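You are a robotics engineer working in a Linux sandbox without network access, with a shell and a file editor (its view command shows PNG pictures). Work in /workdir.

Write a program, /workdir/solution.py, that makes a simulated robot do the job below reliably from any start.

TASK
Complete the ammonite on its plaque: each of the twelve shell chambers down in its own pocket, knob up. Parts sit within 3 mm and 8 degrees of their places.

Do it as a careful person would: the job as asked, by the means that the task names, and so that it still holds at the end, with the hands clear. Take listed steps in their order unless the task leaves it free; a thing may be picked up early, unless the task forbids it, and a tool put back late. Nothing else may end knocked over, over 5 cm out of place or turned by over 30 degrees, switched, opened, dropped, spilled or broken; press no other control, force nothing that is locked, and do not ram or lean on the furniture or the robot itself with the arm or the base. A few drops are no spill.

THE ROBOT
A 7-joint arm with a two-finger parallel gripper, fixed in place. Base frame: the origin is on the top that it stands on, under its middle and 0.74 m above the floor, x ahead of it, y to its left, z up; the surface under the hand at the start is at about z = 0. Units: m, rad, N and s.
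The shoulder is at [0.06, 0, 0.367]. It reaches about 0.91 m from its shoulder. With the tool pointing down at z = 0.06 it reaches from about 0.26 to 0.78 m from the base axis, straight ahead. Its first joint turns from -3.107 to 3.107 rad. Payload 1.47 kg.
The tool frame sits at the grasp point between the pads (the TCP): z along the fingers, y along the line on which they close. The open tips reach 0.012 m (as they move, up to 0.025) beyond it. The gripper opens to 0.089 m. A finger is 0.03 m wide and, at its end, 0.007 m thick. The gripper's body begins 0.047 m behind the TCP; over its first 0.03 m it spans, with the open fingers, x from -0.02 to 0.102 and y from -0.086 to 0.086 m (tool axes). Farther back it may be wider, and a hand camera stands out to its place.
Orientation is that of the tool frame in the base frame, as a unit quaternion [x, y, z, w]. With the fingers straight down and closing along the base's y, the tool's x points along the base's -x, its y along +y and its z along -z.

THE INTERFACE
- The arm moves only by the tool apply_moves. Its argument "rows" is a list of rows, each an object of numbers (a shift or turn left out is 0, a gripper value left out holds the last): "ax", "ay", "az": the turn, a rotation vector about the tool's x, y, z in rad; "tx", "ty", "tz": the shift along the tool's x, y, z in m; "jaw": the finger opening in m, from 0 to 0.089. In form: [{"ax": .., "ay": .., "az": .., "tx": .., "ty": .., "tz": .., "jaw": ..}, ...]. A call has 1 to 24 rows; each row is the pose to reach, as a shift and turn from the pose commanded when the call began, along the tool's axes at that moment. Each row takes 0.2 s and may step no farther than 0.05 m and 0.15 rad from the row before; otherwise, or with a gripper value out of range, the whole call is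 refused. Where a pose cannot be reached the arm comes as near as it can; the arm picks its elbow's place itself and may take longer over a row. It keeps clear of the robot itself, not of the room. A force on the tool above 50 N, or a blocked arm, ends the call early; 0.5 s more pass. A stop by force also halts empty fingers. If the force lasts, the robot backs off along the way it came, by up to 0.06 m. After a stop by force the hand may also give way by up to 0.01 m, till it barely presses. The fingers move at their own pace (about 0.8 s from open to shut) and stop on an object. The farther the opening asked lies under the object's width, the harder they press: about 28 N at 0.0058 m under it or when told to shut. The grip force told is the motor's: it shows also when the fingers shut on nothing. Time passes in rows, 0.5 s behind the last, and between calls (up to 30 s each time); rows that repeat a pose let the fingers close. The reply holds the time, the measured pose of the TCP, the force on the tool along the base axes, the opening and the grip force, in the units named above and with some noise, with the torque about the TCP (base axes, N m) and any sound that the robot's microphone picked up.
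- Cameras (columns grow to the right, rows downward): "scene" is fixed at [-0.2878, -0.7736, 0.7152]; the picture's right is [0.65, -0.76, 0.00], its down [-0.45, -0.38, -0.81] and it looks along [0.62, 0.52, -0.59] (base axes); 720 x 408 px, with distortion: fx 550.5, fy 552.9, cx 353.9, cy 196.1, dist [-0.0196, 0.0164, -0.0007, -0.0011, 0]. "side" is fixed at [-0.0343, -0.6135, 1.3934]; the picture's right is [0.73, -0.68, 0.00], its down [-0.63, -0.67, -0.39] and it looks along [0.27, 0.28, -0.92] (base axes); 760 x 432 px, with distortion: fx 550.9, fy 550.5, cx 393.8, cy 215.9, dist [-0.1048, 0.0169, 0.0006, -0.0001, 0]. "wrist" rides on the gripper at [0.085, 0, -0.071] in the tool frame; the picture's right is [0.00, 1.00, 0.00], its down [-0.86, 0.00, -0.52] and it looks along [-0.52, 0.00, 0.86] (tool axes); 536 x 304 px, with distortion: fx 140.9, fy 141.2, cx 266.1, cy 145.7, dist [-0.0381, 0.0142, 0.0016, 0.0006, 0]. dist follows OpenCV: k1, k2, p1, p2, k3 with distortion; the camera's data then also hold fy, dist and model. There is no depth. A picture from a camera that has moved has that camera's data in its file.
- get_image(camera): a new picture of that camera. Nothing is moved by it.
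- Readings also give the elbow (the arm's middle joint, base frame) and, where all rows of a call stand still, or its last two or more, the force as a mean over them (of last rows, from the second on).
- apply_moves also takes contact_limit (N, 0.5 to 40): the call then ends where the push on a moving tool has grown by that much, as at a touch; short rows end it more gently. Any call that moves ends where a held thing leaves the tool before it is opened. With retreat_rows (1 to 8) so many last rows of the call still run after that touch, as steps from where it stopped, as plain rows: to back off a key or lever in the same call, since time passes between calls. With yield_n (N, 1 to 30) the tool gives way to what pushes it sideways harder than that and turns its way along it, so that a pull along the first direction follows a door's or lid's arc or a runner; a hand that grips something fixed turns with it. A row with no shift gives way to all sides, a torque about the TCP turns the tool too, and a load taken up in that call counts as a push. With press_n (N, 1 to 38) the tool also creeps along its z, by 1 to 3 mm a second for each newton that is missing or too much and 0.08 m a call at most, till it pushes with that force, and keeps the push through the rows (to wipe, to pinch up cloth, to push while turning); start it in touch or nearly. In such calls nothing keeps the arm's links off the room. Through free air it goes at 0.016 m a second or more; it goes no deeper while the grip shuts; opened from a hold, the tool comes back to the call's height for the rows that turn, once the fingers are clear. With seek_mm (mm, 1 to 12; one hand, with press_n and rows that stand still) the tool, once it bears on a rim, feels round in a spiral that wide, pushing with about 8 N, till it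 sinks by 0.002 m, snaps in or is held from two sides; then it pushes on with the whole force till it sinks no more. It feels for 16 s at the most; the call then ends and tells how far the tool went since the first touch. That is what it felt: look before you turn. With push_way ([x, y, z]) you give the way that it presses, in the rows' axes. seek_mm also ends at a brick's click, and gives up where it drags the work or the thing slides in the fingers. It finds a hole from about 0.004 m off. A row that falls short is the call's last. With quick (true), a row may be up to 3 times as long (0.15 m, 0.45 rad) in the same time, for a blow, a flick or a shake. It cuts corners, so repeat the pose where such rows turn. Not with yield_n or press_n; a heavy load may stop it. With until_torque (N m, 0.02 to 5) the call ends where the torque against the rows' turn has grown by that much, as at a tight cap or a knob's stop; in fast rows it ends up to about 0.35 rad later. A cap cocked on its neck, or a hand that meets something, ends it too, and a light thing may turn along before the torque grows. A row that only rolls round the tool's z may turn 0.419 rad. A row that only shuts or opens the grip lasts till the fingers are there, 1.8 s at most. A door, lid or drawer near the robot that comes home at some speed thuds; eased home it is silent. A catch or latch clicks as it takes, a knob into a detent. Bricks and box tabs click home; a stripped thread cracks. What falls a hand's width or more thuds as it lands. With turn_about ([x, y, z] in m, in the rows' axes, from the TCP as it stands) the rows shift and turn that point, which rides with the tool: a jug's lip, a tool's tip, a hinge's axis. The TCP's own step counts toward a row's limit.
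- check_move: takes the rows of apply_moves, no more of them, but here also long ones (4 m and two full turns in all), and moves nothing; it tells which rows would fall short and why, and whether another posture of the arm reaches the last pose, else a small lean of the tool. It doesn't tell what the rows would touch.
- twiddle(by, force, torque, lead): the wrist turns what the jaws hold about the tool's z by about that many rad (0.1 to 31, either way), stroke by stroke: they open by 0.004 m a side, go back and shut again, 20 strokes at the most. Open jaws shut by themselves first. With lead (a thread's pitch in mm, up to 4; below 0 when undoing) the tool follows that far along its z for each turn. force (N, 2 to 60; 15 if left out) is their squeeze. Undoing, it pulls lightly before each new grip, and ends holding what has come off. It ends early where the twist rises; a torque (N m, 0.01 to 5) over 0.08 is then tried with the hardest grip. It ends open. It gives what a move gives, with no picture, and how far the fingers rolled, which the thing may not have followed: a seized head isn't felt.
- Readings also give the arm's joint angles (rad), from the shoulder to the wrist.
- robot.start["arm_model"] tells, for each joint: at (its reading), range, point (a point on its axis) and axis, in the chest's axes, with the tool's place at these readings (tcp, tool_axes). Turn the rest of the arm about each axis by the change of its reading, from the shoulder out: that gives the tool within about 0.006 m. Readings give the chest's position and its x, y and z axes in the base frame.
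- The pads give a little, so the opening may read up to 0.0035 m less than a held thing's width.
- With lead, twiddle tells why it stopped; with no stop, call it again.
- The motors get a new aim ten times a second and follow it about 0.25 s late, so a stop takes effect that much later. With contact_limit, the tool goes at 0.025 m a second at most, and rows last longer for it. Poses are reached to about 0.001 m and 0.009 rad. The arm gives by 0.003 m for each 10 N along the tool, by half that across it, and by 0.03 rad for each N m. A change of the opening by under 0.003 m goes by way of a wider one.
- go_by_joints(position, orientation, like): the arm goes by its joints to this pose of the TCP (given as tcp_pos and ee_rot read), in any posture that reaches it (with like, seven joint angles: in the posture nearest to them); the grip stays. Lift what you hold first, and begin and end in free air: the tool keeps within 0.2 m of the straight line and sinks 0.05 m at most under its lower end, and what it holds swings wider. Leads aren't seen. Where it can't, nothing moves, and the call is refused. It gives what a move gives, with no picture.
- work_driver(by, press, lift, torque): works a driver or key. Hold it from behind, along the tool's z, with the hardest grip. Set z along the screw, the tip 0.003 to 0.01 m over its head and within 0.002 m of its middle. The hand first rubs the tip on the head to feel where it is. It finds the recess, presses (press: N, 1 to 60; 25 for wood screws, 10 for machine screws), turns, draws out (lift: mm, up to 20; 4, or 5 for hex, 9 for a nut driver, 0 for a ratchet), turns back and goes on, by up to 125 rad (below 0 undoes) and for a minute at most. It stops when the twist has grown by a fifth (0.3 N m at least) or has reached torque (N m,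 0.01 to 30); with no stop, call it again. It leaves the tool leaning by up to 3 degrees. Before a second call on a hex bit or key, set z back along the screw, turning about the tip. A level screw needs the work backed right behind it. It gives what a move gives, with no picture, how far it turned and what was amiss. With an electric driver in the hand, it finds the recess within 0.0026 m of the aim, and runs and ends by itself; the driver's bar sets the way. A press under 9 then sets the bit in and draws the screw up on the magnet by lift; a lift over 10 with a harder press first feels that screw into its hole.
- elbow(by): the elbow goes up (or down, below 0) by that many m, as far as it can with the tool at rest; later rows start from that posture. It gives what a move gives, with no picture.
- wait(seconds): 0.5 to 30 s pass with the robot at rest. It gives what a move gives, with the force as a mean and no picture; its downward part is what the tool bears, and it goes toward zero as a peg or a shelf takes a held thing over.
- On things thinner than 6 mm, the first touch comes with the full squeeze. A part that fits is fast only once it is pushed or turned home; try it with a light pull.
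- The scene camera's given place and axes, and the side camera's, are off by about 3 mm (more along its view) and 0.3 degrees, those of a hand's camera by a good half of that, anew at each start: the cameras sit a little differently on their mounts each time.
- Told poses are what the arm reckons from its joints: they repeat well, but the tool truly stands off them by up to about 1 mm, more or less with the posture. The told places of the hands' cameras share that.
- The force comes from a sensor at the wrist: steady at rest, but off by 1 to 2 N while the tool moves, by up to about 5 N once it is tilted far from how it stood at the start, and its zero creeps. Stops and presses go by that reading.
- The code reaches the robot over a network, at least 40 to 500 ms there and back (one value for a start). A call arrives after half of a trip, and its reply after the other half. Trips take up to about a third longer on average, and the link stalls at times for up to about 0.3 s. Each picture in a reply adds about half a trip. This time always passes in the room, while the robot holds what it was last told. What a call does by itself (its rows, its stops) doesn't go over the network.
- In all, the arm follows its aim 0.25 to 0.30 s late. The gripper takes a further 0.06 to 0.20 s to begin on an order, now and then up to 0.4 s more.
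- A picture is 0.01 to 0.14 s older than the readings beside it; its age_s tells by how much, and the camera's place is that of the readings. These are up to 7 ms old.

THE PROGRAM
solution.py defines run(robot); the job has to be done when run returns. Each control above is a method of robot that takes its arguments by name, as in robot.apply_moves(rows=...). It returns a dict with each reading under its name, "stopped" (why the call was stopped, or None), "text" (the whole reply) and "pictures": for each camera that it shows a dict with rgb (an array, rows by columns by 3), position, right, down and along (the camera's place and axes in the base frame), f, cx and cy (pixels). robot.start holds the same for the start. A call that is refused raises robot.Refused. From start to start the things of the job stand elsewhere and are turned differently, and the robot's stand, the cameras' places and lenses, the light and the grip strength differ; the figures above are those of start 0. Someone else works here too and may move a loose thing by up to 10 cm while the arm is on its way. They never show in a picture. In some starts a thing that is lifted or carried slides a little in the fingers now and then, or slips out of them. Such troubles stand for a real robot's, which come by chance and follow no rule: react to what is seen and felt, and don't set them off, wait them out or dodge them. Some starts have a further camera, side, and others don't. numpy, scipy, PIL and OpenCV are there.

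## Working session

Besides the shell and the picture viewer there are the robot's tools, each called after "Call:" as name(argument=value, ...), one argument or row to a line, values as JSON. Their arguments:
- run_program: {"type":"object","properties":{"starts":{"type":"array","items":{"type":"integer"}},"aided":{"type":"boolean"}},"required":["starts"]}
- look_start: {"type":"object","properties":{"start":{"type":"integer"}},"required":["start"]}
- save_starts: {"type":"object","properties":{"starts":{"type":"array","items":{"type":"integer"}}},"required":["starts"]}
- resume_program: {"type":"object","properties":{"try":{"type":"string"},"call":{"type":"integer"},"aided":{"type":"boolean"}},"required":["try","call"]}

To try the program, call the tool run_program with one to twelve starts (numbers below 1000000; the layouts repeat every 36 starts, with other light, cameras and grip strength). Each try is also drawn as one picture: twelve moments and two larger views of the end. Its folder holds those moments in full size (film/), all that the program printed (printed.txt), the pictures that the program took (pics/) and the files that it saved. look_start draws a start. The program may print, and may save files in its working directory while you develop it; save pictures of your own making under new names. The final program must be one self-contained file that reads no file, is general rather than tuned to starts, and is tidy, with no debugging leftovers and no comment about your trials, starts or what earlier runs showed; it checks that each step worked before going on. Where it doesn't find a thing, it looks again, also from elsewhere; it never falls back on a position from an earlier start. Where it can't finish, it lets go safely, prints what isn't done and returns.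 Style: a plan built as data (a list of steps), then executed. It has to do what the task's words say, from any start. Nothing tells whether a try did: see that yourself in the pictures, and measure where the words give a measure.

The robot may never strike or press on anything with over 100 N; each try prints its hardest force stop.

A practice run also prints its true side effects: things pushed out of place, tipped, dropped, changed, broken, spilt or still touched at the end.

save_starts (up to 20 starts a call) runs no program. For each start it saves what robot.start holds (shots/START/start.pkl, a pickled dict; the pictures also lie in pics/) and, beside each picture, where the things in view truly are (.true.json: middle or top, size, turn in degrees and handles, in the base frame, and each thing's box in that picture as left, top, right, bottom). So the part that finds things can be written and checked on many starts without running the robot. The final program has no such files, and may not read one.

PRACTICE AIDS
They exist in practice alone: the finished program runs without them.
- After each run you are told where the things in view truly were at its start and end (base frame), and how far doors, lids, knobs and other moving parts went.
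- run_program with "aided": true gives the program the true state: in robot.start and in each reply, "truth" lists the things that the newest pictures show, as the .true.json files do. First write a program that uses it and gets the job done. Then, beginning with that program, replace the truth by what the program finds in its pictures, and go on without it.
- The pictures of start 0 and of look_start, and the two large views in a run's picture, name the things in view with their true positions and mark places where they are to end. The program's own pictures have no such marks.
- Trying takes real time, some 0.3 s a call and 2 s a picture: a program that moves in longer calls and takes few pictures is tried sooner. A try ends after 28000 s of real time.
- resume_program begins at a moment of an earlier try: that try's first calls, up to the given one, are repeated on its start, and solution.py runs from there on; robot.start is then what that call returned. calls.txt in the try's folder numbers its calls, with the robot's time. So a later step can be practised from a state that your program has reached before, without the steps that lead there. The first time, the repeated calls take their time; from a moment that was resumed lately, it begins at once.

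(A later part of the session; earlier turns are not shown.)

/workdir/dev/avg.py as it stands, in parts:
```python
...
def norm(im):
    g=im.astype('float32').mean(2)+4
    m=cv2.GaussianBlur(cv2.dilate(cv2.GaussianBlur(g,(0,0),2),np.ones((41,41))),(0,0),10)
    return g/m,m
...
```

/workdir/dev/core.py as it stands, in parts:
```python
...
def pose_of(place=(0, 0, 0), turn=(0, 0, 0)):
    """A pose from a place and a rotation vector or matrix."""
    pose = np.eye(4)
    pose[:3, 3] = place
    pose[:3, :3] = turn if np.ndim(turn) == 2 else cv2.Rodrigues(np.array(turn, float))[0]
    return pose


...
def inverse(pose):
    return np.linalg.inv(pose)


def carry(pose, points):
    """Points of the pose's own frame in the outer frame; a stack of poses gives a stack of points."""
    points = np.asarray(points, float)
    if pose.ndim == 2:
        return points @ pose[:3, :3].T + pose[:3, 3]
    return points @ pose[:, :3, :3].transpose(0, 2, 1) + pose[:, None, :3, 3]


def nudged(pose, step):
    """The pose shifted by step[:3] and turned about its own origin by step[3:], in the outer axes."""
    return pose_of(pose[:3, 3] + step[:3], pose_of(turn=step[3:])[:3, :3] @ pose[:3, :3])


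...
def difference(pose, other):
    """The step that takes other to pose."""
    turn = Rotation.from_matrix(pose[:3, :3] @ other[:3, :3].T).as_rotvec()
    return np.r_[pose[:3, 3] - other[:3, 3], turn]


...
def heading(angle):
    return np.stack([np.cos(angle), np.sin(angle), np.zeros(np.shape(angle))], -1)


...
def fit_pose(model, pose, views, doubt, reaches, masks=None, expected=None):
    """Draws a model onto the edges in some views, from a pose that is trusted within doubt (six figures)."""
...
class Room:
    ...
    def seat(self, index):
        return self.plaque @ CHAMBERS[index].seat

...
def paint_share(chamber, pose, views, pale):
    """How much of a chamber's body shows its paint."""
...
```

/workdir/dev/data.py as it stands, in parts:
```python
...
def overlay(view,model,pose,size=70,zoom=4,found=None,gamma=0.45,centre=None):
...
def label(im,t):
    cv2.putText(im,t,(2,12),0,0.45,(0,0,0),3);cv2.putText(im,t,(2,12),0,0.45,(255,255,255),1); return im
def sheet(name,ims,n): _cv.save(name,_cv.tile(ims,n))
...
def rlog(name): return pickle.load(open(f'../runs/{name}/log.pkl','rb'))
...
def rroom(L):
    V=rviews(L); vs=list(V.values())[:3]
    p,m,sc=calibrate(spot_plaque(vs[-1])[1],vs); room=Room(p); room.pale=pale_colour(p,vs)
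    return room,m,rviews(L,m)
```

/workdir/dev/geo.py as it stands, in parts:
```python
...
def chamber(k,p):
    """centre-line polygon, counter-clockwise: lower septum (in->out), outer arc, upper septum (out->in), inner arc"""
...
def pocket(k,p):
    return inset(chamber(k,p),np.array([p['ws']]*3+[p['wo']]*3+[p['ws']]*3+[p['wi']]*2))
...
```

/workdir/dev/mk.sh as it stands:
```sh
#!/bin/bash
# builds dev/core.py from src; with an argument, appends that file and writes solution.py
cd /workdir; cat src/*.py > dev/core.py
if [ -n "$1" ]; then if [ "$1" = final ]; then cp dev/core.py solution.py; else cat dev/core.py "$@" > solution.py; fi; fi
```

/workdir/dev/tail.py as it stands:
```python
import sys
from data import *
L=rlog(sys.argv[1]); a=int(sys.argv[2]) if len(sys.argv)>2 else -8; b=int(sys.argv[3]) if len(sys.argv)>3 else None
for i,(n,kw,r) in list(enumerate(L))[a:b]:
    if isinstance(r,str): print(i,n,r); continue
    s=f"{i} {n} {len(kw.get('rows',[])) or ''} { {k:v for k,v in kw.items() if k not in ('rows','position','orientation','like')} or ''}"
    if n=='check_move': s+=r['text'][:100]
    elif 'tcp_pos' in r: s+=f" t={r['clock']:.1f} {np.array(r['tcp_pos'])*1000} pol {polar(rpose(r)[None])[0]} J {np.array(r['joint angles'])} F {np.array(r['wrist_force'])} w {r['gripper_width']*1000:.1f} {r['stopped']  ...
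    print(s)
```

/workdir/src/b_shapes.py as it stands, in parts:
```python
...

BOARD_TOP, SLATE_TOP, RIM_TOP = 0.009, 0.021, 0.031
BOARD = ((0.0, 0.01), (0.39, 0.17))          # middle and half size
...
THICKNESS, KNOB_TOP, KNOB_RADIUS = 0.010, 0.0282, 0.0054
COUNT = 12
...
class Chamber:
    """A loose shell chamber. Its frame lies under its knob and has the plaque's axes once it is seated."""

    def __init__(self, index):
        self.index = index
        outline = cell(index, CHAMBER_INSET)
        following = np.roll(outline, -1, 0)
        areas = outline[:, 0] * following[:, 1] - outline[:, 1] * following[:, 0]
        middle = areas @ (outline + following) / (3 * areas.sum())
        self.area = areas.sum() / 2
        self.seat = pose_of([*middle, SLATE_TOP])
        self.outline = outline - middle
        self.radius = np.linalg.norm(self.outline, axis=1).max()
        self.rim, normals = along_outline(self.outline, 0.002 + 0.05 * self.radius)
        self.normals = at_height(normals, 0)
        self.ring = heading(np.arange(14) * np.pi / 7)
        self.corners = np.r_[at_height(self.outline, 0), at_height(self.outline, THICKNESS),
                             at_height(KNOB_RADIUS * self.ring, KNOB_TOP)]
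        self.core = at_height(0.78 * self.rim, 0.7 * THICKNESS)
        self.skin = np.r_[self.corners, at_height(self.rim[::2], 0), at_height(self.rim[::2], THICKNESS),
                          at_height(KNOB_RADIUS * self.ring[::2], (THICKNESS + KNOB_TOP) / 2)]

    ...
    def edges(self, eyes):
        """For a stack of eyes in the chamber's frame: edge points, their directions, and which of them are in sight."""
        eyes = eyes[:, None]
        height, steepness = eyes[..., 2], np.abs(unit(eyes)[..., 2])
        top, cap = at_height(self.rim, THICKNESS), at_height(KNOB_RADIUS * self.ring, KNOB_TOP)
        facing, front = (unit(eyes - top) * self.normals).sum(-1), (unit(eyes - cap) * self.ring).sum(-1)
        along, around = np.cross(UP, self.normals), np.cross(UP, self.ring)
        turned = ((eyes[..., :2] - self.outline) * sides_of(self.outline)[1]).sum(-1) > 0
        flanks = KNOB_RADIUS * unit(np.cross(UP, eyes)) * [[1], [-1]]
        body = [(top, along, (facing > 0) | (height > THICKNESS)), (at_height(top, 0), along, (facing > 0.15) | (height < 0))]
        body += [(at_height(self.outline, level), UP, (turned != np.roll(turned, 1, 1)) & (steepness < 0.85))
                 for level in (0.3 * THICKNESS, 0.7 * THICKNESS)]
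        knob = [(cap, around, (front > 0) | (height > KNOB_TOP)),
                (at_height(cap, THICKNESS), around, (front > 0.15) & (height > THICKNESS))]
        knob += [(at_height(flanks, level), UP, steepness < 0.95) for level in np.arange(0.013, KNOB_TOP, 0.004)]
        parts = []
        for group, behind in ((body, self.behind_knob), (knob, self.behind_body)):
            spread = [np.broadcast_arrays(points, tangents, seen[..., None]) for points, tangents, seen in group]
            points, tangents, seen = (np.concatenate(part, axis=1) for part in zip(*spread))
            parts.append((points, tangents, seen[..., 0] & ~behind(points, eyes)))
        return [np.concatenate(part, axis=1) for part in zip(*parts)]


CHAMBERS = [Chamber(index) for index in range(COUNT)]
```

```bash
cd /workdir; tail -n +151 runs/010_start0/trace.txt | grep -v settle | sed 's/stopped: stopped in row \([0-9]*\): the force.*got/STOP \1/' | cut -c1-170 | awk '/STOP/{s="S";next} {print $0, s; s=""}' | grep -v "in hand.*\] \[[0-9]*\] " | head -190
```

```text
[220]  probe (0, 0, -1) [-0.41 -0.3   9.19 -3.3  -2.92 -0.24] [0.1 0.5 0.9] S
[223]  aside [ 0.41 -1.24  0.1   0.    0.    3.08] [-1.07  0.3  -0.16  2.45  0.14  0.4  -0.04] 
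[225]  down [-0.52 -0.09 -0.02  1.55  5.46 -5.19] [-0.7, 0.2, 0.0] S
[233]  inspect [ 0.19 -0.4 ] 2 [(3, (0.73), 1), (3, (0.4), 3), (3, (0.39), 2)] 
[235]  grip 3 slant 0 [ 8.    0.   36.88] cost 0.04 1.59 [ 0.41 -1.24  0.08  0.    0.    2.9 ] [-1.01  0.35 -0.2   2.44  0.2   0.36  0.09] 
[236]  before grip [0.55] [67] [  0.41  -0.49  -0.02   0.49  -0.1  -16.46] 
[242]  gripped 0.012 27.6 [-1.0, 0.2, 0.0] [-0.13  0.1   0.14  0.54  0.58  0.38] 
[249]  in hand [0.68 0.54] [38 38] [-0.61  0.3   0.01 -1.69  0.99 -6.92] [ 0.18  0.1   0.24  4.76  7.85 11.36] 
[249]  pocket [0.83] [425] [ 0.21 -0.59  0.21 -0.06 -2.59  0.71] 
[254]  probe (0, 0, 0) [ 0.14  0.23  8.66 -1.54  0.86  1.92] [-0.4  0.  -0.2] 
[255]  bottom [ 0.64  0.13  1.66 -1.54  0.86  1.92] [0.1 0.  0.5] S
[258]  seated [0.42] [ -0.94  -0.28   0.86   7.67  38.21 -12.94] 
[261]  grip 4 slant 0 [ 8.   -0.   36.88] cost 0.21 1.56 [0.42 0.42 0.08 0.   0.   3.21] [ 0.05  0.37  0.33  2.42 -0.31  0.38  0.16] 
[262]  before grip [0.53] [73] [-0.38 -0.51 -0.03  0.76 -0.45  9.68] 
[268]  gripped 0.012 28.1 [-0.4, 0.4, 0.3] [ 0.82  0.15  0.65  1.23 -0.1   0.99] 
[274]  in hand [0.61 0.49] [45 45] [ 0.3   0.21 -0.   -0.99  3.39 16.74] [0.15 0.09 0.22 4.66 7.52 8.03] 
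[274]  pocket [0.83] [414] [ 0.02 -0.47  0.1  -0.61 -2.2   0.55] 
[279]  probe (0, 0, 0) [ 0.28 -0.4   8.14  3.13 -4.71 -3.59] [-0.2  0.3  0. ] 
[280]  bottom [ 0.28 -0.2   2.14 -5.35  1.92 -1.87] [0.1 0.1 1. ] S
[285]  probe (1, 0, 0) [-0.02 -0.72  8.85  0.4  -3.99 -4.59] [-0.1  0.2  0. ] 
[286]  bottom [-0.62 -0.22  1.95  0.4  -3.99 -4.59] [ 0.2 -0.2  0.5] S
[289]  seated [0.49] [ -0.38  -0.25   1.44 -29.92  24.12   4.77] 
[292]  grip 5 slant -15 [14.94 -0.   37.77] cost 0.73 1.05 [ 0.47 -0.39  0.09  0.01  0.26  3.11] [-0.47  0.56  0.09  1.99 -0.05  0.85  0.06] 
[293]  before grip [0.78] [83] [-1.28  0.23  0.03  1.16 -0.1   7.16] 
[299]  gripped 0.012 28.4 [-0.7, 0.5, -0.5] [-0.14 -0.58 -0.88  1.13  1.28  9.31] 
[304]  in hand [0.67 0.58] [58 58] [-0.17  0.1   0.04 -0.64  7.3  18.76] [0.16 0.08 0.22 4.37 6.76 4.86] 
[304]  pocket [0.88] [415] [-0.21  0.01  0.05 -2.17  0.07 -0.18] 
[309]  probe (0, 0, 0) [-0.09  0.04  8.96  0.82 -4.03  0.41] [0.  0.  0.1] 
[310]  bottom [-0.09 -0.06  9.06  0.82 -4.03  0.41] [-0.1  0.2  0.5] S
[315]  probe (1, 0, 0) [ 0.11  0.21  9.52 -3.96 -0.06 -0.51] [0.1 0.6 0.6] S
[320]  probe (-1, 0, 0) [0.32 0.37 9.   0.13 1.35 2.42] [-0.1  0.  -0.3] 
[321]  bottom [ 0.22  0.57  1.9   6.41 -5.38 -7.13] [ 0.1 -0.1  0. ] S
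[324]  seated [0.33] [  0.63   0.72   0.74  10.12 -12.96  30.71] 
[327]  grip 6 slant 0 [ 8.    0.   36.88] cost 0.09 1.09 [ 0.31  0.59  0.08 -0.    0.    1.8 ] [ 0.24  0.14  0.3   2.8  -0.2   0.21  1.49] 
[328]  before grip [0.66] [81] [-0.59 -0.64 -0.05  1.05 -0.35  1.15] 
[334]  gripped 0.012 28.2 [-0.4, 0.3, 0.1] [ 0.17 -0.09  0.07  2.   -0.09  6.42] 
[339]  in hand [0.53 0.63] [48 48] [-0.34  0.18  0.02 -0.53  0.78 17.71] [0.16 0.09 0.22 4.65 7.66 7.23] 
[339]  pocket [0.76] [243] [ 0.61 -0.    0.06  1.19  0.73  2.34] 
[344]  probe (0, 0, 0) [ 0.16 -0.    8.27  5.29  2.93  3.44] [-0.3 -1.   0.4] 
[345]  bottom [ 0.06  0.3   1.77 -2.65 -3.15 -2.56] [-0.2  0.2  1. ] S
[348]  seated [0.64] [-1.16 -0.06  1.31  7.06 11.58 -1.18] 
[351]  grip 7 slant 0 [ 8.    0.   36.88] cost 0.00 1.03 [ 0.29 -1.5   0.08 -0.    0.    0.96] [-1.05  0.1  -0.4   2.86  0.2   0.19  2.04] 
[352]  before grip [0.68] [84] [  0.07  -0.7   -0.03   0.78  -0.23 -12.92] 
[358]  gripped 0.012 28.0 [-0.7, 0.2, -0.1] [ 0.1   0.13 -0.05  0.88  0.04  1.88] 
[364]  in hand [0.71 0.51] [52 52] [-0.26  0.26 -0.1   3.13  4.69 -9.49] [0.16 0.08 0.2  4.5  6.87 4.52] 
[364]  pocket [0.84] [348] [ 0.12 -0.33 -0.02 -1.93 -0.81 -0.54] 
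[369]  probe (0, 0, 0) [-0.34  0.28  9.05 -8.94  0.89 -5.91] [-0.4  0.1  0.2] 
[370]  bottom [-0.14 -0.32  2.15 -2.93 -5.09 -3.9 ] [-0.4  0.1  0.5] S
[375]  probe (1, 0, 0) [-0.14 -0.12  9.45 -2.95  6.92  0.07] [-0.5  0.1  0.6] S
[380]  probe (-1, 0, 0) [ 0.26 -0.71  8.15  5.06  0.93  0.08] [0.1 0.1 0.2] 
[381]  bottom [-0.14 -0.51  2.15  5.06  0.93  0.08] [0.  0.1 0.4] S
[386]  probe (0, 1, 0) [-0.74  0.38  8.35 -0.94  0.92  0.08] [0.  0.2 0.2] 
[387]  bottom [-0.24  0.08  2.15 -0.94  0.92  0.08] [-0.3  0.2  0.5] S
[392]  probe (0, -1, 0) [-0.14 -0.82  9.16  5.07 -5.07  0.1 ] [-1.2 -0.4  3. ] 
[397]  probe (0, 0, 1) [ 0.16 -0.37  9.05 -0.94  0.95 -4.74] [-0.6 -0.4  0.9] 
[398]  bottom [-0.24 -0.77  1.85  3.13 -4.99  3.27] [-0.4 -0.2  0.6] S
[401]  seated [0.45] [ 1.11 -0.09  1.98 -8.34  5.09  3.4 ] 
[403]  grip 8 slant -30 [19.55  0.   36.56] cost 1.29 inf [ 0.15  0.04  0.09 -0.11  0.51  3.36] [-0.43  0.02  0.55  2.92 -0.12  0.73 -0.03] 
[404]  before grip [0.88] [91] [-1.5   0.17 -0.15 -0.12 -1.96 -7.83] 
[410]  gripped 0.012 28.2 [0.0, 0.2, 0.1] [-0.58  0.7   0.31 -5.52 -7.25 -0.04] 
[413]  aside [ 0.42 -1.25  0.1   0.03  0.52  3.08] [-1.22  0.6  -0.04  1.88  0.05  1.19  0.01] 
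[415]  down [ 0.18  0.11 -0.35 -0.33 -0.28 -4.97] [-0.3, 1.2, 0.1] S
[423]  inspect [ 0.2 -0.4] 2 [(8, (0.7), 2), (8, (0.33), 5), (8, (0.33), 2)] 
[425]  grip 8 slant 0 [ 8.    0.   36.88] cost 0.16 0.98 [ 0.42 -1.23  0.09  0.    0.    2.  ] [-0.92  0.36 -0.27  2.43  0.27  0.38  0.94] 
[426]  before grip [0.79] [84] [ 0.86 -0.87 -0.05 -0.36 -0.7   5.7 ] 
[432]  gripped 0.012 27.7 [-0.7, 0.4, 0.1] [0.15 0.64 0.37 1.33 1.68 0.25] 
[438]  in hand [0.74 0.46] [55 55] [-0.51  0.17  0.09 -0.64 -6.3   4.18] [0.15 0.07 0.18 4.53 7.28 3.7 ] 
[438]  pocket [0.83] [311] [ 0.23  0.01  0.06 -2.06  0.05  1.28] 
[443]  probe (0, 0, 0) [ 0.56 -0.14  8.14 -3.56 -1.26 -0.32] [-0.1 -0.1  0.2] 
[444]  bottom [ 0.16 -0.04  1.84 -2.36  1.3  -0.32] [0.1 0.2 0.6] S
[447]  seated [0.57] [  0.81   0.52   2.11 -33.08  12.72  16.85] 
[449]  grip 9 slant 0 [ 8.    0.   36.88] cost 0.11 0.96 [ 0.55 -0.91  0.08  0.    0.    3.56] [-0.92  0.64  0.01  1.91 -0.01  0.59 -0.41] 
[450]  before grip [0.59] [86] [-0.69  0.31  0.03 -0.41  1.8   5.77] 
[456]  gripped 0.012 27.6 [-0.7, 0.7, -0.2] [-0.96 -0.05 -0.52  0.46  0.2   0.6 ] 
[461]  in hand [0.68 0.81] [62 62] [ 0.88 -0.05 -0.15 -0.54  6.47 16.57] [0.13 0.06 0.18 4.   5.32 3.64] 
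[461]  pocket [0.92] [157] [-0.02  0.59  0.22 -1.55  0.66  2.7 ] 
[466]  probe (0, 0, 0) [ 0.67 -0.01  8.52 -1.53  7.65  2.05] [ 0.4 -0.8  0.2] 
[467]  bottom [-0.03  0.19  2.12 -3.54 -1.06 -3.6 ] [ 0.8 -0.9  0.9] S
[472]  probe (1, 0, 0) [ 0.26 -0.13  9.23  3.91 -4.62  3.57] [-0.5  0.3  0.7] S
[477]  probe (-1, 0, 0) [ 0.08  0.2   9.82  3.09  3.84 -3.59] [ 0.1 -0.1  0.7] S
[482]  probe (0, 1, 0) [ 0.86 -0.1   8.22  3.09  3.82  4.85] [ 0.1 -0.6  0.3] 
[483]  bottom [ 0.46  0.3   2.12 -3.54 -1.06 -3.6 ] [0.6 0.1 0.7] S
[488]  probe (0, -1, 0) [-0.22 -0.13  7.72  0.82 -2.06 -0.78] [0.  0.  0.2] 
[489]  bottom [ 0.28 -0.03  2.12  0.82 -2.06 -0.78] [ 0.  -0.1  0.3] S
[494]  probe (0, 0, 1) [ 0.61  0.11  9.32  0.84 -2.09 -1.17] [-0.2  0.1  0.3] S
[499]  probe (0, 0, -1) [-0.07 -1.14  9.42  0.79 -2.05  2.42] [0.6 0.3 0.8] 
[500]  bottom [-0.17 -0.34  2.02  0.79 -2.05  2.42] [ 0.2 -0.2  0.6] S
[503]  aside [ 0.42 -1.24  0.1   0.    0.    3.07] [-0.94  0.32 -0.27  2.44  0.22  0.4  -0.09] 
[505]  down [-0.08 -0.03 -0.06  2.57  1.95 -0.81] [-0.4, 0.6, -0.3] S
[513]  inspect [ 0.2 -0.4] 2 [(9, (0.85), 1), (9, (0.37), 4), (9, (0.37), 3)] 
[516]  grip 9 slant 0 [ 8.   -0.   36.88] cost 0.02 0.96 [ 0.42 -1.24  0.08 -0.    0.    2.71] [-1.07  0.35 -0.15  2.44  0.14  0.36  0.33] 
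[517]  before grip [0.77] [81] [ 0.35 -0.02 -0.07 -1.41  0.34 -0.56] 
[523]  gripped 0.012 28.0 [-0.3, 0.5, 0.0] [-0.05  0.28 -0.3   6.77 -6.89 -0.85] 
[528]  in hand [0.83 0.84] [53 53] [ 0.04  0.15 -0.23 -0.77 -9.78 -7.61] [0.14 0.07 0.18 4.4  5.97 4.39] 
[528]  pocket [0.88] [178] [ 0.06  0.37  0.12 -1.68  1.85 -0.3 ] 
[533]  probe (0, 0, 0) [ 0.51  0.5   9.13  0.72  2.46 -4.27] [-0.3 -0.2  0. ] 
[534]  bottom [ 0.01 -0.5   2.43  0.73  2.52  6.99] [-0.3  0.3  0.7] S
[537]  probe (1, 0, 0) [ 0.13  0.09  9.13 -2.36 -0.04  4.19] [ 0.3  0.5 -0.3] 
[538]  bottom [ 0.03 -0.21  2.23  1.72 -1.88 -1.43] [0.2 0.5 0.5] S
[543]  probe (-1, 0, 0) [-0.2   0.51 10.24  1.72 -1.86  1.38] [-1.5  0.7  3.6] 
[548]  probe (0, 1, 0) [ 0.4   0.49  8.33  1.72 -1.86  1.38] [ 0.2 -0.7 -0.1] 
[549]  bottom [ 0.4   0.19  2.53 -4.64  5.85  1.35] [0.  0.2 1.1] S
[554]  probe (0, -1, 0) [ 0.12  0.21  8.83  1.72 -1.86  1.38] [0.2 0.  0.2] 
[555]  bottom [ 0.02  0.01  2.33  1.72 -1.86  1.38] [-0.1  0.1  0.6] S
[560]  probe (0, 0, 1) [ 0.45 -0.13  9.23 -3.13  7.18  0.96] [-0.1  0.6 -0.2] 
[561]  bottom [ 0.35 -0.13  2.63 -1.85  5.64  0.97] [0.  0.6 0.6] S
[566]  probe (0, 0, -1) [ 0.17 -0.17  8.83  1.1  -7.58  1.8 ] [-0.2 -0.1  0.2] 
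[567]  bottom [-0.03  0.13  2.33 -6.77 -1.11 -5.41] [-0.6  0.1  1. ] S
[570]  aside [ 0.41 -1.24  0.1   0.    0.    3.08] [-1.06  0.31 -0.17  2.45  0.15  0.39 -0.05] 
[572]  down [ 0.3  -0.53  0.41 -6.    3.32  2.  ] [-0.4, 1.0, -0.3] S
[580]  inspect [ 0.2 -0.4] 2 [(9, (0.81), 3), (9, (0.39), 1), (9, (0.34), 3)] 
[582]  grip 9 slant 0 [ 8.    0.   36.88] cost 0.06 0.96 [ 0.42 -1.24  0.08 -0.    0.    3.08] [-1.03  0.35 -0.18  2.44  0.17  0.37 -0.06] 
[583]  before grip [0.58] [81] [ 0.21  0.42  0.04 -0.25 -0.2   4.3 ] 
[589]  gripped 0.012 27.5 [-0.7, 0.9, -0.2] [ 0.04 -0.13  0.18  6.53 -6.02 -0.02] 
[594]  in hand [0.84 0.84] [53 53] [  0.01   0.2   -0.26  -3.12 -15.54  -9.05] [0.13 0.06 0.18 4.38 6.11 4.25] 
[594]  pocket [0.85] [176] [ 0.33  0.32  0.18 -1.83  2.67 -0.19] 
[599]  probe (0, 0, 0) [-0.4   0.02  9.17  0.18 -0.54 -6.95] [-0.1  0.4 -0.2] 
[600]  bottom [-0.2  -0.18  1.77  1.47 -2.01  3.05] [0.  0.1 0.2] S
[603]  seated [0.78] [ -0.3    1.01  -0.7  -13.63  42.16  17.79] 
[605]  grip 10 slant 0 [ 8.    0.   36.88] cost 0.04 0.94 [ 0.66 -1.06  0.08  0.    0.    2.51] [-0.93  0.98 -0.2   1.3   0.21  0.89  0.52] 
[606]  before grip [0.59] [84] [ -0.11  -0.22  -0.03   0.16  -0.27 -19.97] 
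[612]  gripped 0.012 28.1 [-0.7, 0.5, -0.4] [-1.2   0.19  0.45  0.76  0.41 -0.58] 
[618]  in hand [0.57 0.52] [64 64] [ -0.14   0.16  -0.     3.46   2.68 -18.34] [0.15 0.06 0.18 3.89 6.15 3.08] 
[618]  pocket [0.82] [197] [ 0.39  0.22  0.16 -2.15  0.75  2.88] 
[623]  probe (0, 0, 0) [-0.02  0.01  8.88  0.09 -6.13 -5.88] [ 0.  -1.4  1.4] 
[624]  bottom [ 0.08 -0.39  1.88 -1.21 -4.56  2.57] [ 0.3 -0.1  0.7] S
[627]  seated [0.5] [  0.33   1.67   2.05 -34.1   10.73  -0.53] 
[630]  grip 11 slant 0 [ 8.    0.   36.88] cost 0.00 inf [ 0.44  0.03  0.08 -0.01 -0.    5.17] [-0.32  0.41  0.32  2.36 -0.34  0.41 -1.77] 
[631]  before grip [0.42] [98] [ 0.35 -0.22 -0.99 38.31  8.48  1.53] 
[637]  gripped 0.012 27.9 [-0.5, 0.1, 2.5] [0.94 0.02 1.44 0.16 0.97 7.3 ] 
[641]  aside [ 0.41 -1.24  0.1  -0.    0.01  3.07] [-0.74  0.33 -0.45  2.44  0.34  0.42 -0.18] 
[643]  down [-0.05 -0.81  4.79  3.52 -5.24  4.8 ] [-0.6, 0.7, -0.6] S
[652]  inspect [ 0.2 -0.4] 2 [(11, (0.81), 0), (11, (0.31), 3), (11, (0.31), 2)] 
[654]  grip 11 slant 0 [ 8.   -0.   36.88] cost 0.07 0.94 [ 0.41 -1.25  0.08 -0.    0.    3.2 ] [-1.04  0.35 -0.18  2.44  0.17  0.36 -0.18] 
[655]  before grip [0.72] [90] [-0.2  -0.28  0.01 -0.96 -0.87 -6.72] 
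[661]  gripped 0.012 27.7 [-0.5, 0.7, 0.0] [ 0.4  -0.22 -0.78 -0.33  0.33 -0.42] 
[667]  in hand [0.83 0.79] [71 71] [-0.31 -0.03  0.1   0.4  -3.97 -4.38] [0.11 0.05 0.15 3.4  4.58 2.21] 
[667]  pocket [0.82] [206] [ 0.54  0.36 -0.04  0.18  0.99 -0.64] 
[672]  probe (0, 0, 0) [-0.11 -0.09  8.37  0.79 10.49 -0.79] [-0.1  0.2  0.1] 
[673]  bottom [ 0.09  0.01  2.17 -1.91 -2.66 -0.78] [0.  0.  0.4] S
[678]  probe (1, 0, 0) [ 0.01  0.21  8.67  3.37  0.82 -5.17] [ 0.2 -0.1  0. ] 
[679]  bottom [ 0.41  0.31  2.07  1.43  0.31 -5.17] [ 0.  -0.2  0.4] S
[684]  probe (-1, 0, 0) [-0.53  0.21  8.38  0.4   4.17 -7.1 ] [-0.2 -0.1 -0.2] 
[685]  bottom [ 0.07 -0.19  2.18  0.41  4.17  1.15] [-0.2  0.1  0.5] S
[690]  probe (0, 1, 0) [-0.11 -0.01  8.97  0.93  2.24  3.08] [ 0.4 -0.2 -0.5] 
[691]  bottom [-0.11 -0.61  2.07  0.93  2.24  3.08] [0.3 0.  0.3] S
[696]  probe (0, -1, 0) [-0.71  0.73  8.37 -6.29 -1.76 -7.09] [0.1 0.  0.5] 
[697]  bottom [-0.01  0.23  2.27 -1.01  1.72 -0.78] [0.1 0.3 0.9] S
[702]  probe (0, 0, 1) [-0.16  0.02  8.47  3.04 -5.47 -2.32] [ 0.   0.  -0.1] 
[703]  bottom [-0.16 -0.28  2.27 -2.94  1.19 -4.24] [0.5 0.3 0.3] S
[708]  probe (0, 0, -1) [ 0.44  0.2   8.47 -0.51 -0.21 -3.64] [0.  0.1 0. ] 
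[709]  bottom [ 0.34  0.2   2.17 -0.51 -0.21 -3.64] [0.1 0.1 0.7] S
[713]  aside [ 0.41 -1.24  0.1   0.    0.    3.07] [-0.9   0.31 -0.31  2.44  0.25  0.41 -0.12] 
[715]  down [-0.51 -0.18  0.3  -1.92  3.64  6.39] [-0.8, 0.7, -0.2] S
[724]  inspect [ 0.19 -0.4 ] 2 [(11, (0.85), 0), (11, (0.34), 4), (11, (0.34), 2)] 
[726]  grip 11 slant 0 [ 8.    0.   36.88] cost 0.06 0.94 [ 0.41 -1.24  0.08 -0.   -0.    3.09] [-1.09  0.34 -0.14  2.46  0.13  0.35 -0.04] 
[727]  before grip [0.64] [92] [-0.27 -0.67 -0.1  -0.53 -0.27  4.11] 
[733]  gripped 0.012 27.9 [-0.5, 0.5, 0.0] [ 0.98 -0.31  0.63  1.7   3.1  -0.01] 
[739]  in hand [0.82 0.79] [70 70] [-0.22 -0.05  0.05  0.14 -5.82 14.55] [0.11 0.05 0.14 3.45 4.51 2.3 ] 
[739]  pocket [0.8] [207] [0.15 0.54 0.35 0.39 0.95 0.19] 
[744]  probe (0, 0, 0) [-0.3  -0.75  9.54 -6.66 -3.78  5.66] [ 0.3 -0.1  0.4] S
[749]  probe (1, 0, 0) [ 0.42 -0.45  9.24  0.52  0.22 -2.61] [ 0.4  0.1 -0.4] S
[754]  probe (-1, 0, 0) [-0.21  0.55  7.85  2.45  0.74 -2.61] [ 0.  -0.4  0.2] 
[755]  bottom [ 0.49 -0.15  1.55 -4.23 -5.2  -2.59] [-0.1  0.   0.9] S
[758]  seated [0.65] [ -0.33  -0.89   1.63 -17.   -32.98   2.74] 
```

```bash
cd /workdir; ls -l --time-style=full-iso runs/010_start0 solution.py | cut -c25-; ls -l --time-style=full-iso runs/010_start0/pics | sed -n '2p;100p;$p' | cut -c25-; ls runs/010_start0/pics | wc -l; du -sh runs; df -h /workdir | tail -1; cd dev; python tail.py 010_start0 27 29 | cut -c1-400;  python - <<'E'
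from data import *
L=rlog('010_start0'); print(L[28][2]['text']); print(L[40][2]['text']); print(L[41][2]['text'])
E
```

```text
 72496 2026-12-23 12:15:07.765189682 +0000 solution.py



    17899 1970-01-01 00:00:00.000000000 +0000 calls.txt
     4096 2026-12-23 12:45:46.917107087 +0000 film
  1400581 1970-01-01 00:00:00.000000000 +0000 film.png
 46596210 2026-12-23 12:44:30.045110540 +0000 log.pkl
    12288 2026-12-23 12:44:29.943430883 +0000 pics
       17 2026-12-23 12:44:29.981110543 +0000 printed.txt
    72496 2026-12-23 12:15:26.303058702 +0000 solution.py
    43346 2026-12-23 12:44:29.985110542 +0000 trace.txt
    279 1970-01-01 00:00:00.000000000 +0000 000_scene.json
    278 1970-01-01 00:00:00.000000000 +0000 411_wrist.json
 255860 1970-01-01 00:00:00.000000000 +0000 819_wrist.png
176
559M	runs
/dev/vda        252G  2.8G   79G   4% /
27 apply_moves 2  t=36.7 [ 293.3 -178.7   69.8] pol [ 0.29 -0.65  0.07 -0.01 -0.    2.22] J [-0.51  0.17 -0.11  2.86  0.09  0.12  0.86] F [-0.2  0.   0.1] w 12.0 
28 apply_moves 7 {'contact_limit': 4} t=38.8 [ 292.8 -178.9   66.6] pol [ 0.29 -0.66  0.07 -0.01 -0.01  2.23] J [-0.52  0.18 -0.1   2.86  0.1   0.09  0.86] F [0.1 0.  0. ] w 12.0 stopped in row 7: the force on the tool changed by as much as was asked; the commanded pose now lies on the row's line, as far along as the tool got
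clock: 38.8
tcp_pos: [0.2928, -0.1789, 0.0666]
ee_rot: [0.707, -0.707, 0.006, 0.004]
wrist_force: [0.1, 0.0, 0.0]
mean force: [-0.04, 0.38, 0.77]
torque: [0.01, -0.01, 0.01]
gripper_width: 0.012
grip_force: 27.3
joint angles: [-0.518, 0.182, -0.101, 2.862, 0.096, 0.087, 0.857]
elbow: [0.148, -0.0561, 0.6461]
joints allow a turn about the tool's z of: [2.967, -4.887]
chest position: [-0.0001, -0.0001, 0.3669]
chest axes: [[1.0, 0.0, 0.0], [0.0, 1.0, 0.0], [0.0, 0.0, 1.0]]
stopped in row 7: the force on the tool changed by as much as was asked; the commanded pose now lies on the row's line, as far along as the tool got
clock: 56.7
tcp_pos: [0.2926, -0.1785, 0.0595]
ee_rot: [-0.705, 0.71, -0.004, -0.004]
wrist_force: [0.6, -0.4, 0.4]
torque: [-0.03, -0.02, 0.01]
gripper_width: 0.012
grip_force: 27.9
joint angles: [-0.536, 0.216, -0.079, 2.852, 0.124, 0.068, 0.843]
elbow: [0.156, -0.062, 0.642]
joints allow a turn about the tool's z of: [2.967, -4.887]
chest position: [-0.0001, -0.0001, 0.3669]
chest axes: [[1.0, 0.0, 0.0], [0.0, 1.0, 0.0], [0.0, 0.0, 1.0]]
stopped in row 10: the force on the tool changed by as much as was asked; the commanded pose now lies on the row's line, as far along as the tool got
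clock: 58.1
tcp_pos: [0.2921, -0.178, 0.0597]
ee_rot: [0.708, -0.706, 0.004, 0.004]
wrist_force: [-0.1, 0.0, 0.2]
mean force: [0.06, 0.08, 0.23]
torque: [-0.01, -0.02, 0.01]
gripper_width: 0.0175
grip_force: 0.0
joint angles: [-0.538, 0.215, -0.077, 2.855, 0.12, 0.066, 0.836]
elbow: [0.156, -0.062, 0.642]
joints allow a turn about the tool's z of: [2.967, -4.887]
chest position: [-0.0001, -0.0001, 0.3669]
chest axes: [[1.0, 0.0, 0.0], [0.0, 1.0, 0.0], [0.0, 0.0, 1.0]]
```

```bash
cd /workdir; for d in runs/007_* runs/008_* runs/009*; do echo $d $(stat -c %y $d/solution.py | cut -c12-19) $(stat -c %y $d/printed.txt | cut -c12-19) $(tail -1 $d/calls.txt); done
```

```text
runs/007_start10 10:29:32 10:31:48 105 86.8 s get_image
runs/007_start19 10:29:06 10:32:21 118 135.3 s get_image
runs/007_start23 10:29:05 10:31:35 107 102.6 s get_image
runs/007_start25 10:28:27 10:31:31 165 113.8 s get_image
runs/007_start28 10:28:33 10:31:07 107 100.8 s get_image
runs/007_start3 10:29:04 10:31:34 107 93.3 s get_image
runs/007_start31 10:28:58 10:31:27 109 91.6 s get_image
runs/007_start7 10:28:32 10:31:07 107 106.6 s get_image
runs/007_start8 10:28:34 10:31:10 105 106.5 s get_image
runs/008_start18 10:33:34 10:34:20 27 42.6 s go_by_joints
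runs/008_start25 10:33:30 10:34:18 27 46.0 s go_by_joints
runs/009_start0 12:10:10 12:12:49 75 114.1 s apply_moves
```

```bash
cd /workdir; python - <<'E'
p='src/b_shapes.py'; s=open(p).read()
s=s.replace("BOARD_TOP, SLATE_TOP, RIM_TOP = 0.009, 0.021, 0.031","BOARD_TOP, SLATE_TOP, POCKET_FLOOR, RIM_TOP = 0.009, 0.021, 0.023, 0.031")
s=s.replace('''    """A loose shell chamber. Its frame lies under its knob and has the plaque's axes once it is seated."""

    def __init__(self, index):
        self.index = index
''','''    """A shell chamber, loose or sunk in its pocket. Its frame lies under its knob, with the plaque's axes once seated."""

    def __init__(self, index, sunk=False):
        self.index, self.sunk = index, sunk
''')
s=s.replace("self.seat = pose_of([*middle, SLATE_TOP])","self.seat = pose_of([*middle, POCKET_FLOOR])")
s=s.replace("        self.area = areas.sum() / 2\n","")
s=s.replace("for group, behind in ((body, self.behind_knob),","for group, behind in ((body[:1] if self.sunk else body, self.behind_knob),")
s=s.replace("CHAMBERS = [Chamber(index) for index in range(COUNT)]\n","CHAMBERS = [Chamber(index) for index in range(COUNT)]\nSUNK_CHAMBERS = [Chamber(index, sunk=True) for index in range(COUNT)]\n")
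open(p,'w').write(s)
E
grep -n "\.area" src/*; dev/mk.sh; cd dev; cat > t3.py <<'E'
from data import *
L=rlog('010_start0'); room,m,V=rroom(L)
ids=[43,74,137,258,289,324,348,401,447,603,627,758]
ims=[]
for k,i in enumerate(ids):
    v=V[i]; out=[]
    for j in (k,(k+1)%12,max(k-1,0)):
        f=fit_pose(SUNK_CHAMBERS[j],room.seat(j),[v],[0.001,0.001,0.0005,0.01,0.01,0.02],(3,2,1.5,1.5))
        out.append('%d: %.2f n%d p%.2f d%.1f'%(j,f.score,f.counts[0],paint_share(CHAMBERS[j],f.pose,[v],room.pale),np.linalg.norm(difference(f.pose,room.seat(j))[:3])*1000))
        if j==k and len(out)==1: ims+=[label(overlay(v,None,f.pose,size=80,zoom=3),f'{k}'),overlay(v,SUNK_CHAMBERS[k],f.pose,size=80,zoom=3)]
    wrong=[fit_pose(SUNK_CHAMBERS[k],nudged(room.seat(k),np.array(st)),[v],[0.001,0.001,0.0005,0.01,0.01,0.02],(3,2,1.5,1.5)).score for st in ([0,0,.008,0,0,0],[0,0,.004,.2,0,0],[0,0,.004,-.2,0,0],[0,0,.004,0,.2,0],[0,0,.004,0,-.2,0])]
    print(' | '.join(out),np.array(wrong))
sheet('t1.png',ims,6)
E
python t3.py
```

```text
0: 0.80 n49 p0.71 d0.7 | 1: 0.57 n43 p0.83 d1.1 | 0: 0.80 n49 p0.71 d0.7 [0.55 0.64 0.45 0.38 0.38]
1: 0.73 n54 p0.97 d0.7 | 2: 0.64 n50 p0.00 d1.2 | 0: 0.77 n49 p0.82 d0.8 [0.3  0.57 0.23 0.43 0.36]
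2: 0.59 n57 p0.70 d0.5 | 3: 0.60 n46 p0.01 d1.5 | 1: 0.55 n52 p0.91 d1.1 [0.37 0.45 0.44 0.36 0.4 ]
3: 0.46 n57 p0.76 d0.4 | 4: 0.33 n38 p0.00 d1.2 | 2: 0.27 n56 p0.55 d0.2 [0.24 0.25 0.38 0.26 0.35]
4: 0.47 n59 p0.51 d0.3 | 5: 0.73 n30 p0.37 d1.3 | 3: 0.29 n57 p0.69 d0.1 [0.22 0.38 0.37 0.37 0.28]
5: 0.44 n64 p0.94 d0.9 | 6: 0.48 n70 p0.00 d1.4 | 4: 0.28 n52 p0.52 d0.7 [0.2  0.33 0.16 0.29 0.16]
6: 0.73 n62 p0.90 d1.8 | 7: 0.49 n26 p0.02 d0.9 | 5: 0.71 n67 p0.97 d1.0 [0.4  0.32 0.39 0.27 0.67]
7: 0.38 n65 p0.90 d0.4 | 8: 0.64 n62 p0.00 d1.5 | 6: 0.62 n29 p0.62 d0.6 [0.22 0.32 0.34 0.45 0.3 ]
8: 0.52 n68 p0.70 d0.8 | 9: 0.63 n65 p0.76 d1.5 | 7: 0.85 n30 p0.47 d0.6 [0.36 0.44 0.44 0.45 0.37]
9: 0.73 n63 p0.97 d1.0 | 10: 0.38 n36 p0.02 d0.7 | 8: 0.81 n62 p0.45 d1.4 [0.44 0.55 0.34 0.41 0.45]
10: 0.47 n68 p0.89 d1.7 | 11: 0.58 n77 p0.00 d1.7 | 9: 0.89 n30 p0.91 d0.6 [0.39 0.26 0.44 0.33 0.33]
11: 0.83 n69 p0.67 d1.0 | 0: 0.75 n42 p0.56 d0.6 | 10: 0.80 n72 p0.91 d1.1 [0.63 0.66 0.52 0.51 0.72]
```

View /workdir/view/t1.png

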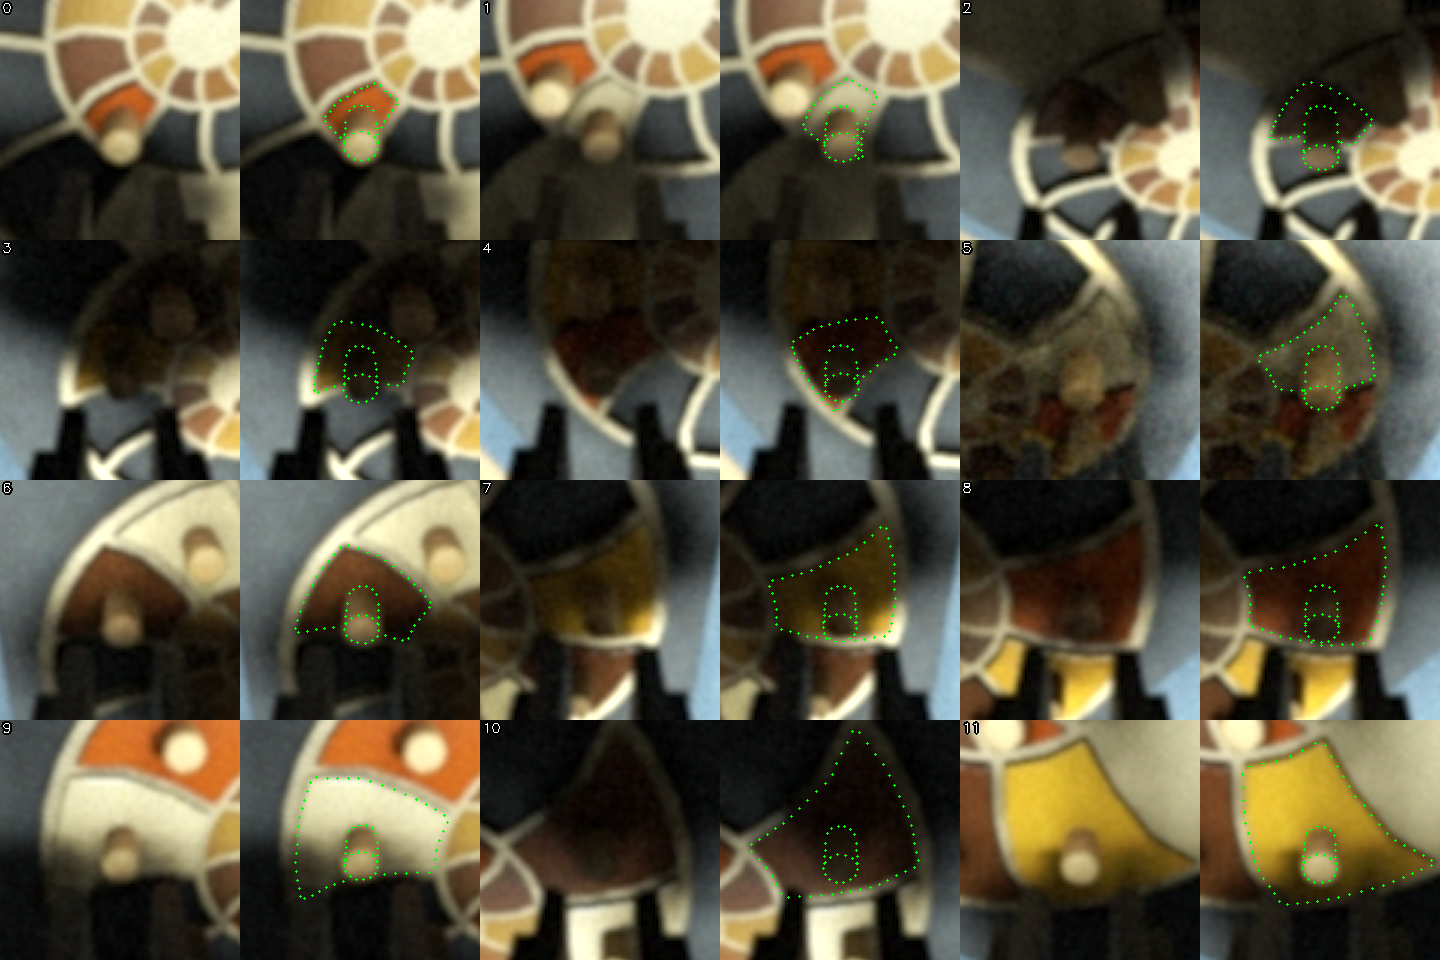

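```bash
cd /workdir; python - <<'E'
p='src/b_shapes.py'; s=open(p).read()
s=s.replace('''    """A shell chamber, loose or sunk in its pocket. Its frame lies under its knob, with the plaque's axes once seated."""

    def __init__(self, index, sunk=False):
        self.index, self.sunk = index, sunk
''','''    """A loose shell chamber. Its frame lies under its knob and has the plaque's axes once it is seated."""

    def __init__(self, index):
        self.index = index
''')
s=s.replace("for group, behind in ((body[:1] if self.sunk else body, self.behind_knob),","for group, behind in ((body, self.behind_knob),")
s=s.replace("CHAMBERS = [Chamber(index) for index in range(COUNT)]\nSUNK_CHAMBERS = [Chamber(index, sunk=True) for index in range(COUNT)]\n",'''class Knob(Chamber):
    """The edges of a chamber's knob alone: what tells a filled pocket from an empty one."""

    def edges(self, eyes):
        points, tangents, seen = super().edges(eyes)
        return points, tangents, seen & (points[..., 2] > THICKNESS + 0.001)


CHAMBERS = [Chamber(index) for index in range(COUNT)]
''')
open(p,'w').write(s)
E
dev/mk.sh; cd dev; cat > t3.py <<'E'
from data import *
L=rlog('010_start0'); room,m,V=rroom(L)
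ids=[43,74,137,258,289,324,348,401,447,603,627,758]
S=[];E=[];W=[]
for i,v in V.items():
    for k in range(12):
        seat=room.seat(k); loc=carry(inverse(v.tool),seat[:3,3])
        if np.linalg.norm(seat[:3,3]-v.eye)>0.2 or loc[0]<0.03 or abs(loc[1])>0.08 or loc[0]>0.12: continue
        f=fit_pose(Knob(k),seat,[v],[0.001,0.001,0.0005,1e-3,1e-3,1e-3],(3,2,1.5,1.5))
        d=np.linalg.norm(difference(f.pose,seat)[:3])*1000
        if f.counts[0]<8: continue
        if i>=ids[k]:
            S.append((f.score,d))
            for a in range(4):
                p=nudged(seat,np.r_[0.005*heading(a*np.pi/2+.3),0,0,0]); f=fit_pose(Knob(k),p,[v],[0.001,0.001,0.0005,1e-3,1e-3,1e-3],(3,2,1.5,1.5)); W.append((f.score,np.linalg.norm(difference(f.pose,p)[:3])*1000))
        else: E.append((f.score,d))
for n,A in (('seated',S),('empty',E),('5mm off',W)):
    A=np.array(A); print(n,len(A),np.percentile(A[:,0],[0,5,25,50,75,95,100]),np.percentile(A[:,1],[50,90,100]),[((A[:,0]>t)&(A[:,1]<2.2)).mean().round(2) for t in (.4,.5,.6,.7)])
E
python t3.py
```

```text
seated 44 [0.23 0.33 0.58 0.71 0.79 0.96 0.98] [0.52 0.94 1.18] [np.float64(0.84), np.float64(0.8), np.float64(0.73), np.float64(0.52)]
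empty 56 [0.   0.   0.02 0.06 0.21 0.38 0.47] [0.28 0.67 1.19] [np.float64(0.04), np.float64(0.0), np.float64(0.0), np.float64(0.0)]
5mm off 176 [0.   0.03 0.15 0.25 0.34 0.51 0.7 ] [0.52 0.93 1.42] [np.float64(0.14), np.float64(0.06), np.float64(0.01), np.float64(0.0)]
```

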